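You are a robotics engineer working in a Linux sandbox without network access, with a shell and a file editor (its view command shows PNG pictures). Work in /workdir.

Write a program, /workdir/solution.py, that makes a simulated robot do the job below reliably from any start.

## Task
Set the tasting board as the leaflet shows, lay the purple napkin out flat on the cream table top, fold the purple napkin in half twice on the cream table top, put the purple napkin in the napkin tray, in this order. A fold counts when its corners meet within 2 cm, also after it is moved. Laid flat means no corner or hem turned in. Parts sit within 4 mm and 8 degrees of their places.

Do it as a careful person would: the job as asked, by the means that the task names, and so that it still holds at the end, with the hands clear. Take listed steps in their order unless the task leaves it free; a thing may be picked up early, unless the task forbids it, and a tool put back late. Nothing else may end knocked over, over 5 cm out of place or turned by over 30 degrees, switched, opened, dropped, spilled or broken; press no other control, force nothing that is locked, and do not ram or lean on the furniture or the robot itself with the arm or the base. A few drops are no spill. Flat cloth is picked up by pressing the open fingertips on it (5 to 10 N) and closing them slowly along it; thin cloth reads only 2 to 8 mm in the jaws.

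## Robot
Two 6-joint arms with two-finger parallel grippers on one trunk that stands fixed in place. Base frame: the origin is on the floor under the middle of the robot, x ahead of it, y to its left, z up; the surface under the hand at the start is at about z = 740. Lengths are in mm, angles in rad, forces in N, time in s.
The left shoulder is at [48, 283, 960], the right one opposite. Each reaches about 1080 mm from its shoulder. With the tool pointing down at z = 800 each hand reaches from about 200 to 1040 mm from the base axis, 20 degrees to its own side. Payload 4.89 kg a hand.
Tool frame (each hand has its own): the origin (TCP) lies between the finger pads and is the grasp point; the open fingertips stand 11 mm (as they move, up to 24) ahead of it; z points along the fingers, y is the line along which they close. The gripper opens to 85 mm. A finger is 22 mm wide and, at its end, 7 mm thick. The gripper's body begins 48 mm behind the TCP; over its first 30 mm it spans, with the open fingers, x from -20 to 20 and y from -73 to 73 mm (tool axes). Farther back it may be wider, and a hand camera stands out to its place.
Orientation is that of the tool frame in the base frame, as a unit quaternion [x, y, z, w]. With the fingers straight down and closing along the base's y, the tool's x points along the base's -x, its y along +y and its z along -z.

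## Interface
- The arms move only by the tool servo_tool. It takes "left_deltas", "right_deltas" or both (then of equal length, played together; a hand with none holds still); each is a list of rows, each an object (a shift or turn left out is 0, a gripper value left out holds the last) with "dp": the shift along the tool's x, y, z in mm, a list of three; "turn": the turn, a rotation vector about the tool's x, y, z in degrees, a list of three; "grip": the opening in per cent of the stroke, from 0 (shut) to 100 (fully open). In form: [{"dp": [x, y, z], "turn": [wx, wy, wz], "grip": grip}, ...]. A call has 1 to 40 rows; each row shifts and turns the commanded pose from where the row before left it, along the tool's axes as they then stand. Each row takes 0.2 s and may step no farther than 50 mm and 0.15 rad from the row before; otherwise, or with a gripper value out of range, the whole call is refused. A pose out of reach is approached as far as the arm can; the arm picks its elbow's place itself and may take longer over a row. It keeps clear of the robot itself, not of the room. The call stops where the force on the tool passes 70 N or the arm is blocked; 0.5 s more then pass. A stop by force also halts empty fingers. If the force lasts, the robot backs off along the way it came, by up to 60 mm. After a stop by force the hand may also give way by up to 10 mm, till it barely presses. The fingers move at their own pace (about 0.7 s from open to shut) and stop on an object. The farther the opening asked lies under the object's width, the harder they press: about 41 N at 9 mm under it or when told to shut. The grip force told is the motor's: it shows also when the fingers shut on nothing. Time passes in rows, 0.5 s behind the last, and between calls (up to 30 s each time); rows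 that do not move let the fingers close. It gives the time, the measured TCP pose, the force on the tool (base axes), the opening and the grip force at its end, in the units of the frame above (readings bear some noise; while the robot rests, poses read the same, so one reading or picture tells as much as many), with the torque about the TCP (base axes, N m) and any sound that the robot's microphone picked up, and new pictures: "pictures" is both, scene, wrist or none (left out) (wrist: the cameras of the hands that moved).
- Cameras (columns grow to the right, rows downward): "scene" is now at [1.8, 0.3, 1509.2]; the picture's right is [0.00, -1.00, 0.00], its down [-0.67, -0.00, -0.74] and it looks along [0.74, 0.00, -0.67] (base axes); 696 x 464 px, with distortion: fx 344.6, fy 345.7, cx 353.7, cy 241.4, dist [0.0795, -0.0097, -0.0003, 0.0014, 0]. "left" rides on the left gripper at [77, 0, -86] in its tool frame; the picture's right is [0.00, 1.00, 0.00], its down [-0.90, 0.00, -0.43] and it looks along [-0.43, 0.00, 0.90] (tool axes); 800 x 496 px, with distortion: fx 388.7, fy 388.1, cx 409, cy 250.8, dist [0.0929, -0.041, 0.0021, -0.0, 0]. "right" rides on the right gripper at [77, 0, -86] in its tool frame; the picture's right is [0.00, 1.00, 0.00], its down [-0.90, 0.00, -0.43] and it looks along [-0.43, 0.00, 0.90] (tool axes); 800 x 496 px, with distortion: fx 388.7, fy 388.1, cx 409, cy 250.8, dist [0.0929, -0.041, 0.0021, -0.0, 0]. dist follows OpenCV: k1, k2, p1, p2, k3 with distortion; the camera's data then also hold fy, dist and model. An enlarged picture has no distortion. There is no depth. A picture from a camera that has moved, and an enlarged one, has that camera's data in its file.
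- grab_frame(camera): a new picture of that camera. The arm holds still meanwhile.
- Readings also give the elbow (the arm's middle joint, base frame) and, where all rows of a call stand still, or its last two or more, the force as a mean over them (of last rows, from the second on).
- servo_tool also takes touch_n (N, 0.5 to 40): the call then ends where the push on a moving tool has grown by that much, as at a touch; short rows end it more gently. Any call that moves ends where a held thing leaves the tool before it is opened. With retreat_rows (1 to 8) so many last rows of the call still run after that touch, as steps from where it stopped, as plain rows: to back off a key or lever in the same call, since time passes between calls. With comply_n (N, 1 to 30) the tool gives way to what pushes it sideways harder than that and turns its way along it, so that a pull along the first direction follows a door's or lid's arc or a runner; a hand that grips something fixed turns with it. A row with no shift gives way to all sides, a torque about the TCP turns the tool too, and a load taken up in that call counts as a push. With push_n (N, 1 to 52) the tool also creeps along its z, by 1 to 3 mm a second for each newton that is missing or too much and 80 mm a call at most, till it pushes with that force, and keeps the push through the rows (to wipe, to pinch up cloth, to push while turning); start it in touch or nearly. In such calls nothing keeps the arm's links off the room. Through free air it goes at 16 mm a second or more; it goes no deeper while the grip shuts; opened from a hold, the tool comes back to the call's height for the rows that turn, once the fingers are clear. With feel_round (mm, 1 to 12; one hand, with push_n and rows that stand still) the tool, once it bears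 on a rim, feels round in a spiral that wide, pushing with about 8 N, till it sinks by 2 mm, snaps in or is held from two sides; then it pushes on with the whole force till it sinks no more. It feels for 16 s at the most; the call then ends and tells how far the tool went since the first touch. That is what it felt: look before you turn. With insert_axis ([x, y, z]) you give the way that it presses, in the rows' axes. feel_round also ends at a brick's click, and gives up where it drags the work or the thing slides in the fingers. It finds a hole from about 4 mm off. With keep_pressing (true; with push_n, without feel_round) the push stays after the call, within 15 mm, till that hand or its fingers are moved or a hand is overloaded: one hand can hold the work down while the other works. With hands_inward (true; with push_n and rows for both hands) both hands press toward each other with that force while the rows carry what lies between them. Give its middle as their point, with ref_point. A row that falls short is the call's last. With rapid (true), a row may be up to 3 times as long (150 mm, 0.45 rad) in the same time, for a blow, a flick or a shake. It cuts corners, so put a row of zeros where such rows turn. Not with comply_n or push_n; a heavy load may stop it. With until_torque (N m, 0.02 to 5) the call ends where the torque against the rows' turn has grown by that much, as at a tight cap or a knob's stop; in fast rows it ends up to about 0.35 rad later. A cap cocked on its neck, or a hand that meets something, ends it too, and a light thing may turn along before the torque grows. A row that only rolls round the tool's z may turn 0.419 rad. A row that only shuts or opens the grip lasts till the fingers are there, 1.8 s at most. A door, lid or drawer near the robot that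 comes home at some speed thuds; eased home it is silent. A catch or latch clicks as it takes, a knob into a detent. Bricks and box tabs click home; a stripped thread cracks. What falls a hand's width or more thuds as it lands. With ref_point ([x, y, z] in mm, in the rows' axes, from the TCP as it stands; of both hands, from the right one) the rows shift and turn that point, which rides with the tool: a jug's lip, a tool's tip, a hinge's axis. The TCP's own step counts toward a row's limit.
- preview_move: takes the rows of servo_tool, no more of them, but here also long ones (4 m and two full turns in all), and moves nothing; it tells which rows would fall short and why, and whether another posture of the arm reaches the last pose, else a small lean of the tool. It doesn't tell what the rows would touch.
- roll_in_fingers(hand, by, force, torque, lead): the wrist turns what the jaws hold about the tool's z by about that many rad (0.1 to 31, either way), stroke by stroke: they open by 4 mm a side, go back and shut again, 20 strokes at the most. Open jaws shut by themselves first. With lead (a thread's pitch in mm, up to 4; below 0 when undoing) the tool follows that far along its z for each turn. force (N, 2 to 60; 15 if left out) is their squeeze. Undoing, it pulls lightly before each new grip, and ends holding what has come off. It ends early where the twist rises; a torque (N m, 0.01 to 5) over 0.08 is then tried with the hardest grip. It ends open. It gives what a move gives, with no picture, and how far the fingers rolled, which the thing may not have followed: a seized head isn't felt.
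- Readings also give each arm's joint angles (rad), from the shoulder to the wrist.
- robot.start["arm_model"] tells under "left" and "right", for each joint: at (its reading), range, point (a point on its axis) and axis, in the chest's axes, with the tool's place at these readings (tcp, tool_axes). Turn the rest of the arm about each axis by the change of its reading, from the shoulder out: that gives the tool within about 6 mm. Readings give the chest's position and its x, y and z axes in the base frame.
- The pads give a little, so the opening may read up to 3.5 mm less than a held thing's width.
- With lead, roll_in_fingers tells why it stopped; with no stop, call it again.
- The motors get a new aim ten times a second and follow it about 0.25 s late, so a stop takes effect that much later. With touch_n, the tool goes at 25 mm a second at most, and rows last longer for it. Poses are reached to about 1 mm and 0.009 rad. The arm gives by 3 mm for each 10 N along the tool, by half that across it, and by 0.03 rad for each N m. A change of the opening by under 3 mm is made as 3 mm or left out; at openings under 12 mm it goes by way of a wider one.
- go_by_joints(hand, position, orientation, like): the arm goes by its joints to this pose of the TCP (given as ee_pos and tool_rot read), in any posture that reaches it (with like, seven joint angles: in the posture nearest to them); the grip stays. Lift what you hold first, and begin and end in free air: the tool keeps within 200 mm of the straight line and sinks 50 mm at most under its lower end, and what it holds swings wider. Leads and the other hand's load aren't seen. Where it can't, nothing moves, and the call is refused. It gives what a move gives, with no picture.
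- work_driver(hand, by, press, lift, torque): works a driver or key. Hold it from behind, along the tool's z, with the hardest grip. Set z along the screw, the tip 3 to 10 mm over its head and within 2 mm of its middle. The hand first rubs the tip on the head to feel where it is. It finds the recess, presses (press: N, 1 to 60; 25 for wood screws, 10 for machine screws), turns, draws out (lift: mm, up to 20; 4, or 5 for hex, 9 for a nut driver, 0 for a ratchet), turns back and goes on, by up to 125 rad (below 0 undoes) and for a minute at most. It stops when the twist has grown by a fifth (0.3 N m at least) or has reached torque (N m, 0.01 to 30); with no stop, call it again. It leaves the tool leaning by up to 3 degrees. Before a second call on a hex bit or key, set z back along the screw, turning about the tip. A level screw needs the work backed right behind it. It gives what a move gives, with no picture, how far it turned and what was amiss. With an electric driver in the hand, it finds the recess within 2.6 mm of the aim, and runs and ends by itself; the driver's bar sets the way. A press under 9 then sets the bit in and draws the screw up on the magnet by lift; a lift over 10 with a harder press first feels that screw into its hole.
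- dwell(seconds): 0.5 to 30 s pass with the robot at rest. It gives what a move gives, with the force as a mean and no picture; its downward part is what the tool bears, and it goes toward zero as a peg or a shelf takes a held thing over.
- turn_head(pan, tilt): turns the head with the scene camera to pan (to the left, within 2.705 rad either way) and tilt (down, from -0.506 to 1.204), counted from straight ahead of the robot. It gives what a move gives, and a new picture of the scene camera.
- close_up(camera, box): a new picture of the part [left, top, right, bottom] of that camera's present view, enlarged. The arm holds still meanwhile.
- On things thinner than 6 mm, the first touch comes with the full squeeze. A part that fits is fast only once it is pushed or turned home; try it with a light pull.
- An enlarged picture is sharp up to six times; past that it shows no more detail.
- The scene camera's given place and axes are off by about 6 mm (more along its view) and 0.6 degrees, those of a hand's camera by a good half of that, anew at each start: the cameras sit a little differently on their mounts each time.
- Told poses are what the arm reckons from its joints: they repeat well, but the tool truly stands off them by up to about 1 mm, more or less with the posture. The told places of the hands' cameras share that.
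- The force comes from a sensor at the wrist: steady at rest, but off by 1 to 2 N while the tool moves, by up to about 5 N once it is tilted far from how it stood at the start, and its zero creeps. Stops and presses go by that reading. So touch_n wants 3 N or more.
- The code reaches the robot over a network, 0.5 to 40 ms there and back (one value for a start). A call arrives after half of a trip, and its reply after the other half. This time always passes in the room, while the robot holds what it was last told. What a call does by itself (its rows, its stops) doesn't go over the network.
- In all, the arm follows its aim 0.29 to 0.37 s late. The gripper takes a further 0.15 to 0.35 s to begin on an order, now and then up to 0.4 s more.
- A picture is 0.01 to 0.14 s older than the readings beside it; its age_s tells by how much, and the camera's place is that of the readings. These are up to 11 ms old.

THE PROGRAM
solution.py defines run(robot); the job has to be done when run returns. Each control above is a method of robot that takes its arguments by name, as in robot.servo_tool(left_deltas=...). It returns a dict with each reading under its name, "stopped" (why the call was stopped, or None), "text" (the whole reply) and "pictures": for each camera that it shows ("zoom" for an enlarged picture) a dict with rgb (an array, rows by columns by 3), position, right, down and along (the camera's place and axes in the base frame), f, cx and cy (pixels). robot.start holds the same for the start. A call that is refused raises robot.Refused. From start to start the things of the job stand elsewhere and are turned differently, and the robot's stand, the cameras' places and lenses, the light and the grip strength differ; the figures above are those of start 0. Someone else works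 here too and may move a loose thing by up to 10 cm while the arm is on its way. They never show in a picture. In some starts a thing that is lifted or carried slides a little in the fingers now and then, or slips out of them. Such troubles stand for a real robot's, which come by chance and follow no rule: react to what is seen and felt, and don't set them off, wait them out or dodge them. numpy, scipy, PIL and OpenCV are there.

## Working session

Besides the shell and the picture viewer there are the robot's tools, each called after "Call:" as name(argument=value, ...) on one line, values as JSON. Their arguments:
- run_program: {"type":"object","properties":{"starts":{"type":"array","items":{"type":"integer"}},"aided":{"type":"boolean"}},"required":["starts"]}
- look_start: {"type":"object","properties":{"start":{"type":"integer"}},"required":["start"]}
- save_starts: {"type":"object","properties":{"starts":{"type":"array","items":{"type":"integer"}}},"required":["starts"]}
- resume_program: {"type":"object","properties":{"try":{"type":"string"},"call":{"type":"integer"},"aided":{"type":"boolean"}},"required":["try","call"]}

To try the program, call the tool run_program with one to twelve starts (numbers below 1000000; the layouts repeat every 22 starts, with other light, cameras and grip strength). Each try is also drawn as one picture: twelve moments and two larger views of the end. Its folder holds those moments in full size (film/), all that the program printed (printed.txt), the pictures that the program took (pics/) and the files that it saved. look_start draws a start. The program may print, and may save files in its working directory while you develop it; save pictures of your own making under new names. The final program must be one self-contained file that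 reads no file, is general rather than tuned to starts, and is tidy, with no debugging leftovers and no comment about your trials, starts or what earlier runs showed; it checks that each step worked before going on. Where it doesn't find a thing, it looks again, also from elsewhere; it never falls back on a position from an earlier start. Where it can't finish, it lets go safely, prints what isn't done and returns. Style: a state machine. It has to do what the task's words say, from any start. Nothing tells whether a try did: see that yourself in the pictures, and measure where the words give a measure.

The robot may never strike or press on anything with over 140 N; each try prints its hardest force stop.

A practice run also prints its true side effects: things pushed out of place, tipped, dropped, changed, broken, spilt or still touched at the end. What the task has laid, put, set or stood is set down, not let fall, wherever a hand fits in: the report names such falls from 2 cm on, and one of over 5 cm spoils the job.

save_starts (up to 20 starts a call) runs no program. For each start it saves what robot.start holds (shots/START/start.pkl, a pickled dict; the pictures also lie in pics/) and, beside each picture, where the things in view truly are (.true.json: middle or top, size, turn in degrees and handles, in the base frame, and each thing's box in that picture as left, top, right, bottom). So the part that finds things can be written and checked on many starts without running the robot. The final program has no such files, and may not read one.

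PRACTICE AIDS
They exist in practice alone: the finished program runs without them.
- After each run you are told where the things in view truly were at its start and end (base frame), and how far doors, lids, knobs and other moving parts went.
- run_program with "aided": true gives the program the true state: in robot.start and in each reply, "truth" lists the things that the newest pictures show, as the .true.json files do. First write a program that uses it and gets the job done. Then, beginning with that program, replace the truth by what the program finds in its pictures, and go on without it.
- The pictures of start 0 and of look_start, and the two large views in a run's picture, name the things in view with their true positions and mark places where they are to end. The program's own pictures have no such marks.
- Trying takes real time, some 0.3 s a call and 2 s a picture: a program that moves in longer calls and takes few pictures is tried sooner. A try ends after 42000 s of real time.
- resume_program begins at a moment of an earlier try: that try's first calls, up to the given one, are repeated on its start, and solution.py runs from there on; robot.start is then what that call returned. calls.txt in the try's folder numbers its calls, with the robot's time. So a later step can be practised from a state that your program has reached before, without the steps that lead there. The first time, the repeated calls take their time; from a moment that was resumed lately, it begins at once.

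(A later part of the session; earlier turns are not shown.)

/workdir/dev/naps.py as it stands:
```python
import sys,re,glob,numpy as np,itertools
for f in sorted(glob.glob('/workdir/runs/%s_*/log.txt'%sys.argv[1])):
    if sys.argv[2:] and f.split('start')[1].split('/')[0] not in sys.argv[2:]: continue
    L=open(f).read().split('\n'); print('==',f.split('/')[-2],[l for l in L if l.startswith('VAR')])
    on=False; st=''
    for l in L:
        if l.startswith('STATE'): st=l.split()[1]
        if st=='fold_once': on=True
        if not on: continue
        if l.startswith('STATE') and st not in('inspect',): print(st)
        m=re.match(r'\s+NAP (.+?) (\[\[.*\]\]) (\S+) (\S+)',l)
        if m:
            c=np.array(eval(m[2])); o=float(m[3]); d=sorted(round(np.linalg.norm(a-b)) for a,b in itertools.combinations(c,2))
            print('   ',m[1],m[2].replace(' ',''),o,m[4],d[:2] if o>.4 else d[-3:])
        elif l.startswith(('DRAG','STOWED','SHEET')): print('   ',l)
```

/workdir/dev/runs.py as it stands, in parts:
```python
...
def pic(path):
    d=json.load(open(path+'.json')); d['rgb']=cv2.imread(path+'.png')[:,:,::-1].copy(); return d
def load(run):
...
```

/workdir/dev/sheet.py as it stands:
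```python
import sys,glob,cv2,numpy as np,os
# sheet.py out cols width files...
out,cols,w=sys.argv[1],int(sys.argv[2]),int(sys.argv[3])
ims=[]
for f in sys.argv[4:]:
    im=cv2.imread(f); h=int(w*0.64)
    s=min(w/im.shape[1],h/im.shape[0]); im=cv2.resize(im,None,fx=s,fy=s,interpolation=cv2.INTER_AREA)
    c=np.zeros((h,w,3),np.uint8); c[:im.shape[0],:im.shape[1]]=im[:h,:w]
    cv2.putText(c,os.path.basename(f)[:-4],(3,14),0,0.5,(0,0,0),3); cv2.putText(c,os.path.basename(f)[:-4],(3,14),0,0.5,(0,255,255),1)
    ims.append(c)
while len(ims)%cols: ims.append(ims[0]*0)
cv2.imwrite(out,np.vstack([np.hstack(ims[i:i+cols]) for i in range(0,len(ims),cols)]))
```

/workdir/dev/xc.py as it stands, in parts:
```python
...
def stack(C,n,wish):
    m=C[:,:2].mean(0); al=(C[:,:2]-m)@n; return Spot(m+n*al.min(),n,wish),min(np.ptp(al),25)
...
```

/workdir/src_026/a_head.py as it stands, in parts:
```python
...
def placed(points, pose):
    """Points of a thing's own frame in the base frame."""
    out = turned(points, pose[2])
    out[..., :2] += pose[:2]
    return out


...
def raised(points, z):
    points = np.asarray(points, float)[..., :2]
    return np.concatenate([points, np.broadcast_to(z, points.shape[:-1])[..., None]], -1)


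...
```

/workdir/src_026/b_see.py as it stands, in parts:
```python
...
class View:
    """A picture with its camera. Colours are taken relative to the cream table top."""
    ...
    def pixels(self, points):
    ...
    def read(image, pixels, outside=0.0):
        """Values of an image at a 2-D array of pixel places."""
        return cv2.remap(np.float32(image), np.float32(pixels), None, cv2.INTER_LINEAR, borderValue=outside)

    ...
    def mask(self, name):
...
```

```bash
cd /workdir; python3 dev/sheet.py /tmp/a.png 2 900 runs/026_start191/pics/{143_right,145_right}.png runs/026_start0/pics/{172_right,174_right}.png; python3 - <<'E'
import pickle,glob
for f in sorted(glob.glob('/workdir/runs/02[346]_start*/rec.pkl')):
    R=pickle.load(open(f,'rb')); best=None
    for r in R:
        T=[t for t in r.get('truth',[]) if t['name']=='name sign']
        if len(T)==4: best=T
    if best: print(f.split('/')[-2],[(t['tilt'],t['centre'][2]) for t in best])
E
```

```text
023_start0 [(0, 782.0), (0, 792.0), (0, 778.0), (0, 778.0)]
023_start142 [(0, 782.0), (0, 782.0), (0, 782.0), (0, 782.0)]
023_start168 [(0, 782.0), (0, 782.0), (0, 782.0), (0, 782.0)]
023_start191 [(0, 778.0), (0, 778.0), (10, 778.0), (0, 778.0)]
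023_start221 [(0, 782.0), (0, 782.0), (0, 782.0), (0, 782.0)]
023_start24 [(0, 782.0), (0, 792.0), (0, 778.0), (0, 778.0)]
023_start271 [(0, 782.0), (0, 792.0), (0, 778.0), (0, 778.0)]
023_start31 [(0, 782.0), (0, 782.0), (0, 782.0), (0, 782.0)]
023_start41 [(0, 778.0), (0, 778.0), (0, 778.0), (0, 778.0)]
023_start47 [(0, 782.0), (0, 792.0), (0, 778.0), (0, 778.0)]
023_start70 [(0, 782.0), (0, 782.0), (0, 782.0), (0, 782.0)]
023_start94 [(0, 782.0), (0, 782.0), (0, 782.0), (0, 782.0)]
024_start0 [(0, 778.0), (0, 778.0), (0, 778.0), (0, 778.0)]
024_start142 [(0, 782.0), (0, 782.0), (0, 782.0), (0, 782.0)]
024_start168 [(0, 782.0), (0, 782.0), (0, 782.0), (0, 782.0)]
024_start191 [(0, 778.0), (0, 778.0), (0, 778.0), (0, 778.0)]
024_start221 [(0, 782.0), (0, 782.0), (0, 782.0), (0, 782.0)]
024_start24 [(0, 782.0), (0, 782.0), (0, 782.0), (0, 782.0)]
024_start271 [(0, 782.0), (0, 782.0), (0, 782.0), (0, 782.0)]
024_start31 [(0, 782.0), (0, 782.0), (0, 782.0), (0, 782.0)]
024_start41 [(0, 782.0), (0, 782.0), (0, 782.0), (0, 782.0)]
024_start47 [(0, 782.0), (0, 782.0), (0, 782.0), (0, 782.0)]
024_start70 [(0, 782.0), (0, 782.0), (0, 782.0), (0, 782.0)]
024_start94 [(0, 782.0), (0, 782.0), (0, 782.0), (0, 782.0)]
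026_start0 [(0, 782.0), (0, 782.0), (0, 782.0), (0, 770.0)]
026_start168 [(0, 782.0), (0, 782.0), (0, 782.0), (0, 782.0)]
026_start191 [(8, 782.0), (90, 764.0), (0, 778.0), (0, 778.0)]
026_start27 [(0, 782.0), (0, 782.0), (0, 782.0), (0, 782.0)]
026_start271 [(0, 782.0), (0, 782.0), (0, 782.0), (0, 782.0)]
026_start30 [(0, 782.0), (0, 782.0), (0, 782.0), (0, 782.0)]
026_start33 [(0, 782.0), (0, 782.0), (0, 782.0), (0, 782.0)]
026_start34 [(0, 782.0), (0, 782.0), (0, 782.0), (0, 782.0)]
026_start35 [(0, 782.0), (0, 782.0), (0, 782.0), (0, 782.0)]
026_start38 [(0, 782.0), (0, 782.0), (0, 782.0), (0, 782.0)]
026_start39 [(0, 782.0), (0, 782.0), (0, 782.0), (0, 782.0)]
026_start40 [(0, 782.0), (0, 782.0), (0, 782.0), (0, 782.0)]
```

View /tmp/a.png

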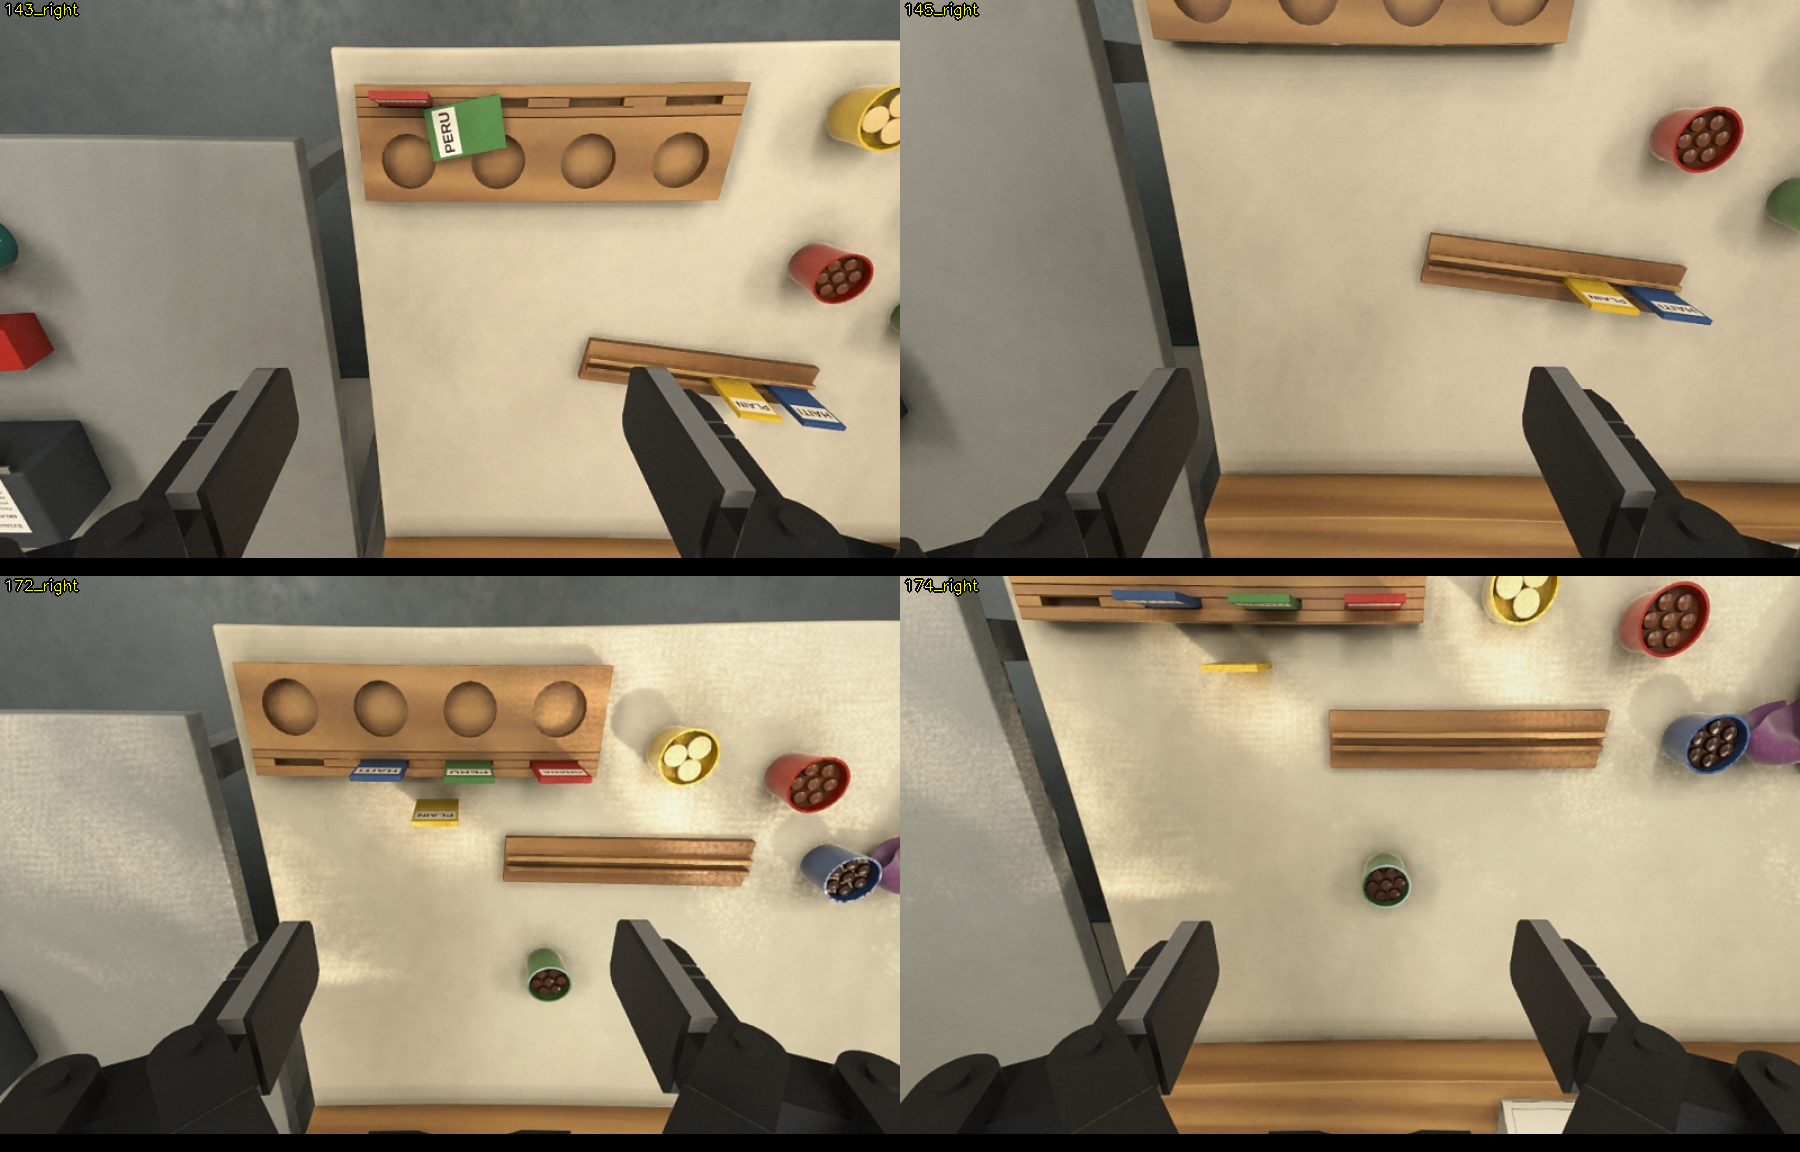

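```bash
cd /workdir; python3 dev/naps.py 026 38 39 40 168 | grep -v -e SHEET -e scooped | cut -c1-160; grep -h -e '^DRAG' runs/026*/log.txt | cut -c1-30 | tr '\n' ';'
```

```text
== 026_start168 ["VAR {'overhang': 18, 'peak': 0.47}"]
fold_once
    look [[553,139,726],[557,-151,733],[842,-156,743],[840,125,757]] 0.96 757.0 [281, 285]
    over [[830,127,766],[828,-147,761],[843,-155,743],[847,130,746]] 0.5 766.0 [25, 26]
    DRAG [0.1 0. ] far [844.3 842.1] depth [16.9 14. ]
    look [[850,131,748],[835,-152,746],[844,-156,741],[852,130,747]] 0.5 754.0 [2, 11]
turn_strip
    look [[592,-4,747],[878,-15,746],[883,-7,741],[595,0,746]] 0.51 750.0 [5, 11]
fold_again
    look [[549,-7,746],[838,-5,746],[842,3,741],[553,-4,745]] 0.5 750.0 [5, 10]
    over [[824,-3,770],[839,-5,744],[844,2,741],[823,1,769]] 0.25 770.0 [30, 35, 36]
    DRAG [ 5.2 -0.4] far [835.9 846.3] depth [13.2 15.2]
    look [[847,2,745],[839,-3,744],[842,4,741],[840,5,746]] 0.26 764.0 [8, 8, 9]
stow
    look [[680,3,745],[671,-2,744],[675,5,741],[672,6,746]] 0.24 759.0 [9, 9, 10]
    in tray [[965,347,746],[950,345,747],[955,352,746],[960,354,748]] 0.24 778.0 [11, 13, 15]
check_tray
    look [[962,349,746],[947,347,747],[952,354,746],[957,355,748]] 0.26 766.0 [11, 13, 15]
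    STOWED [147.9 153.4] [157.5 150.9] 10.02 3.84 [1.6 3. ] -23.25
tidy_up
== 026_start38 ["VAR {'overhang': 18, 'peak': 0.47}"]
fold_once
    look [[551,177,729],[554,-111,742],[842,-110,741],[837,177,741]] 0.95 746.0 [286, 287]
    over [[825,169,768],[825,-109,763],[843,-110,741],[844,176,741]] 0.5 768.0 [28, 34]
    DRAG [6.6 1.3] far [836.8 841. ] depth [14.5 16.2]
    look [[851,168,741],[834,-115,741],[844,-111,741],[848,176,741]] 0.5 752.0 [9, 11]
turn_strip
    look [[877,31,741],[590,34,741],[594,25,741],[883,34,741]] 0.5 752.0 [7, 10]
fold_again
    look [[838,19,741],[552,37,734],[556,28,733],[844,22,741]] 0.51 751.0 [7, 10]
    over [[844,21,742],[822,35,767],[821,24,765],[848,23,741]] 0.26 768.0 [36, 36, 39]
    DRAG [1.7 7.5] far [843.6 837.2] depth [15.8 14.9]
    look [[845,20,741],[845,31,746],[837,19,747],[849,22,741]] 0.26 755.0 [12, 14, 14]
stow
    look [[682,23,741],[682,34,746],[674,22,748],[686,25,741]] 0.24 755.0 [12, 14, 15]
    in tray [[948,339,747],[942,347,750],[943,338,751],[948,345,746]] 0.23 773.0 [9, 10, 10]
check_tray
    look [[947,339,747],[941,346,750],[942,337,751],[947,344,746]] 0.25 767.0 [9, 10, 10]
    STOWED [139.9 138.4] [150.  153.6] 6.25 7.24 [ 2.5 -1.2] -27.15
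tidy_up
== 026_start39 ["VAR {'overhang': 18, 'peak': 0.47}"]
fold_once
    look [[553,147,727],[557,-144,734],[844,-149,741],[840,139,741]] 0.97 746.0 [287, 287]
    over [[830,133,770],[828,-147,759],[847,-149,741],[845,138,741]] 0.5 770.0 [26, 33]
    DRAG [5.2 1.6] far [839.3 843.3] depth [13.3 16.2]
    look [[850,139,742],[839,-149,742],[850,-150,741],[846,138,741]] 0.5 754.0 [4, 11]
turn_strip
    look [[589,5,742],[879,-10,743],[881,-1,741],[590,1,741]] 0.5 751.0 [4, 9]
fold_again
    look [[553,4,737],[843,-3,743],[845,7,741],[555,0,735]] 0.51 751.0 [5, 10]
    over [[827,7,764],[843,-2,742],[844,8,741],[826,4,764]] 0.25 768.0 [29, 29, 29]
    DRAG [3.7 0. ] far [840.7 846.2] depth [14.3 14.9]
    look [[844,10,742],[843,-2,742],[844,7,741],[842,6,744]] 0.26 756.0 [8, 9, 12]
stow
    look [[683,8,742],[681,-4,742],[683,6,741],[680,4,744]] 0.25 753.0 [8, 10, 12]
    in tray [[835,430,746],[832,411,747],[834,420,746],[833,426,747]] 0.24 772.0 [10, 15, 19]
check_tray
    look [[832,429,746],[828,411,747],[829,419,746],[829,426,747]] 0.26 765.0 [10, 15, 18]
    STOWED [141.2 152. ] [156.8 148.5] 11.21 3.99 [ 0.3 -0.5] -24.39
tidy_up
== 026_start40 ["VAR {'overhang': 18, 'peak': 0.5}"]
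fold_once
    look [[846,88,741],[842,-202,741],[561,-210,729],[554,80,732]] 0.98 749.0 [281, 290]
    over [[855,89,741],[840,-202,741],[829,-202,765],[832,70,766]] 0.5 766.0 [26, 39]
    DRAG [ 5.9 -2.3] far [845.7 845. ] depth [14.6 14.2]
    look [[854,90,741],[852,-201,741],[849,-204,753],[852,80,743]] 0.49 755.0 [10, 13]
turn_strip
    look [[584,-24,741],[878,-26,741],[880,-29,753],[592,-26,742]] 0.51 754.0 [8, 13]
fold_again
    look [[551,-26,734],[843,-30,741],[845,-33,753],[558,-27,739]] 0.49 754.0 [9, 13]
    over [[830,-28,769],[840,-31,741],[844,-30,742],[829,-29,758]] 0.26 770.0 [22, 30, 30]
    DRAG [-0.4  0.4] far [846.4 844.8] depth [14.8 17.5]
    look [[857,-28,745],[848,-32,741],[852,-31,741],[853,-29,744]] 0.26 758.0 [7, 7, 11]
stow
    look [[681,-21,745],[674,-26,741],[678,-25,741],[678,-23,744]] 0.25 747.0 [6, 6, 9]
    in tray [[792,325,750],[794,314,746],[792,315,746],[792,322,749]] 0.24 779.0 [9, 11, 12]
check_tray
    look [[789,325,750],[791,314,746],[789,315,746],[789,322,749]] 0.26 759.0 [9, 11, 12]
    STOWED [147.3 146.7] [155.  148.4] 6.64 1.73 [1.6 0.5] -26.39
tidy_up
tidy_up
DRAG [ 0.6 -1. ] far [847. 849;DRAG [0.1 4.5] far [848.  840.;DRAG [0.1 0. ] far [844.3 842.;DRAG [ 5.2 -0.4] far [835.9 84;DRAG [1.9 8.6] far [840.5 838.;DRAG [ 1.6 -0.6] far [849.1 84;DRAG [ 9.2 -2.3] far [838.2 84;DRAG [ 6.  -1.1] far [847.4 84;DRAG [-1.8  0. ] far [846.5 84;DRAG [-0.5  2.1] far [845.3 84;DRAG [0.6 2.3] far [845.5 843.;DRAG [-2.2  0. ] far [849.6 84;DRAG [2.3 1.7] far [847.1 845.;DRAG [4.1 0.4] far [844.5 843.;DRAG [ 4.4 -3.1] far [841.5 84;DRAG [2.5 7.8] far [845.3 839.;DRAG [5.8 0.7] far [841.2 844.;DRAG [6.6 1.3] far [836.8 841.;DRAG [1.7 7.5] far [843.6 837.;DRAG [5.2 1.6] far [839.3 843.;DRAG [3.7 0. ] far [840.7 846.;DRAG [ 5.9 -2.3] far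 [845.7 84;DRAG [-0.4  0.4] far [846.4 84;
```

```bash
cd /workdir/dev; cat ed.py; cat > /tmp/l.py <<'E'
import sys; sys.path.insert(0,'/workdir/dev')
from runs import *
v=View(pic('/workdir/runs/026_start191/pics/143_right'))
us,ws=np.arange(-30,30,.1),np.arange(-40,40,.1)
g=np.stack(np.meshgrid(us,ws),-1)
P=raised(placed(g,np.array([626,-464,-169.])),767)
im=v.read(v.rgb,v.pixels(P)); im=np.uint8(np.clip(im[...,::-1]*200,0,255)).copy()
m=v.read(v.mask('green'),v.pixels(P))
print('along',[round(w,1) for w,a,b in zip(ws[1:],(m[:,200:400].mean(1)>.5)[1:],(m[:,200:400].mean(1)>.5)[:-1]) if a!=b])
for rows in (slice(150,250),slice(550,650)):
  p=m[rows].mean(0)>.5; print('across',[round(w,1) for w,a,b in zip(us[1:],p[1:],p[:-1]) if a!=b])
cv2.imwrite('/tmp/a.png',np.hstack([im,np.uint8(np.dstack([m*255]*3))]))
E
python3 /tmp/l.py; sed -n 1,60p mock.py | cut -c1-220
```

```text
def sub(f,a,b,n=1):
    f='/workdir/'+f; s=open(f).read(); assert a in s,(f,a); open(f,'w').write(s.replace(a,b,n))
def between(f,a,b,new):
    f='/workdir/'+f; s=open(f).read(); i=s.index(a); j=s.index(b,i) if b else len(s); open(f,'w').write(s[:i]+new+s[j:])
along [np.float64(-29.0), np.float64(7.3), np.float64(26.4), np.float64(32.2)]
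across [np.float64(-20.3), np.float64(20.3)]
across [np.float64(-20.1), np.float64(-18.1), np.float64(18.5), np.float64(20.7)]
"""dry run: kinematic robot, synthetic sights; python3 mock.py tail lane [ik]"""
import sys,pickle,os
sys.path.insert(0,'/workdir/dev')
import t_arm2 as A2
os.chdir('/tmp'); exec(open('/workdir/solution.py').read())
from runs import load,pic
import layouts
LANE=int(sys.argv[2]) if sys.argv[2:] else 0; IK=len(sys.argv)>3
STATE=['']; WORST={}
_log=log
def log(*a):
    if a[0]=='STATE': STATE[0]=a[1]
    _log(*a)
Q={h:np.array(A2.M[h]['at'],float) for h in HANDS}; G={}
def check(L,hands):
    w=WORST.setdefault(STATE[0],dict(wrist=999,elbow=999,limit=999,cost=0))
    for h in hands:
        R=Rotation.from_quat(L[h+'_tool_rot'])
        def f(x):
            P,r=A2.fk(h,np.insert(x,2,0)); return np.r_[P[-1]-L[h+'_ee_pos'],200*(r*R.inv()).as_rotvec()]
        r=A2.least_squares(f,np.delete(Q[h],2),max_nfev=8); Q[h]=np.insert(r.x,2,0); G[h]=A2.segs(h,A2.fk(h,Q[h])[0])
        rg=np.array(A2.M[h]['range']); m=np.degrees(np.minimum(Q[h]-rg[:,0],rg[:,1]-Q[h])); m[2]=999
        if m.min()<w['limit']: w['limit']=round(m.min()); w['joint']=(h,int(m.argmin()))
        w['cost']=max(w['cost'],round(r.cost))
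    if len(G)==2:
        for ka,a in G['left'].items():
            for kb,b in G['right'].items():
                k='elbow' if ka in('upper','elbowcap') or kb in('upper','elbowcap') else 'wrist'; w[k]=min(w[k],round(A2.dist(a,b)))
class Robot:
    class Refused(Exception): pass
    def __init__(s):
        s.start=pickle.load(open('/workdir/shots/17/start.pkl','rb')); s.L=dict(s.start); s.t=0; s.worst=-99
    def servo_tool(s,**k):
        L=s.L=dict(s.L,stopped=None,text='',pictures={}); hs=[h for h in HANDS if h+'_deltas' in k]
        for i in range(len(k[hs[0]+'_deltas'])):
            for h in hs:
                r=k[h+'_deltas'][i]
                R=Rotation.from_quat(L[h+'_tool_rot']); dp=np.array(r.get('dp',[0,0,0.])); tn=np.radians(r.get('turn',[0,0,0.]))
                assert length(dp)<=50 and length(tn)<=.15,(dp,tn)
                L[h+'_ee_pos']=np.array(L[h+'_ee_pos'])+R.apply(dp); L[h+'_tool_rot']=(R*Rotation.from_rotvec(tn)).as_quat()
                if 'grip' in r:
                    assert 0<=r['grip']<=100; L[h+'_grip_width']=max(r['grip']*.85,HOLD[0]); L[h+'_grasp_force']=30*(r['grip']*.85<HOLD[0])
                    if abs(r['grip']*.85-41.5)<.1: L[h+'_grip_width']=47; L[h+'_grasp_force']=20
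                assert 1<=len(k[h+'_deltas'])<=40
            if IK: check(L,hs if len(G)==2 else HANDS)
        s.t+=.5+.2*max(len(k.get(h+'_deltas',[])) for h in HANDS); L['time_s']=s.t
        if 'pictures' in k: L['pictures']=s.start['pictures']
        return L
    def grab_frame(s,camera): return dict(s.L,pictures=s.start['pictures'])
HOLD=[5]
T=layouts.truth(4); P=lambda n:[np.r_[t['centre'][:2],t['yaw']].astype(float) for t in T if t['name']==n and 'centre' in t]
def rectout(c,s,yaw=0): return traced(placed(rectangle(s),np.r_[c,yaw]),1)
def sights(job):
    s=job.scene; l=lambda:s.lane; y=job.strip_place
    o=traced(np.array([[830,l()+60],[680,l()+110],[640,l()],[690,l()-90],[820,l()-50.]]),1); yield o
    yield traced(np.array([[780,l()+60],[597,l()+143],[597,l()-143],[780,l()-50.]]),1)
    yield rectout((730,l()),(290,240)); yield rectout((730,l()),(290,240)); yield rectout((730,l()),(240,290))
    yield rectout((700,l()),(290,290)); yield rectout((730,l()),(290,290),2); yield rectout((697,l()),(286,290))
    yield rectout((765,l()),(145,290)); yield rectout((733,y()),(290,145),3); yield rectout((695,y()),(290,145)); yield rectout((765,y()),(145,145)); yield rectout((615,y()),(145,145))
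    yield rectout(s.tray[:2]+[30,0],(145,145),s.tray[2]); yield rectout(s.tray[:2],(145,145),s.tray[2])
```

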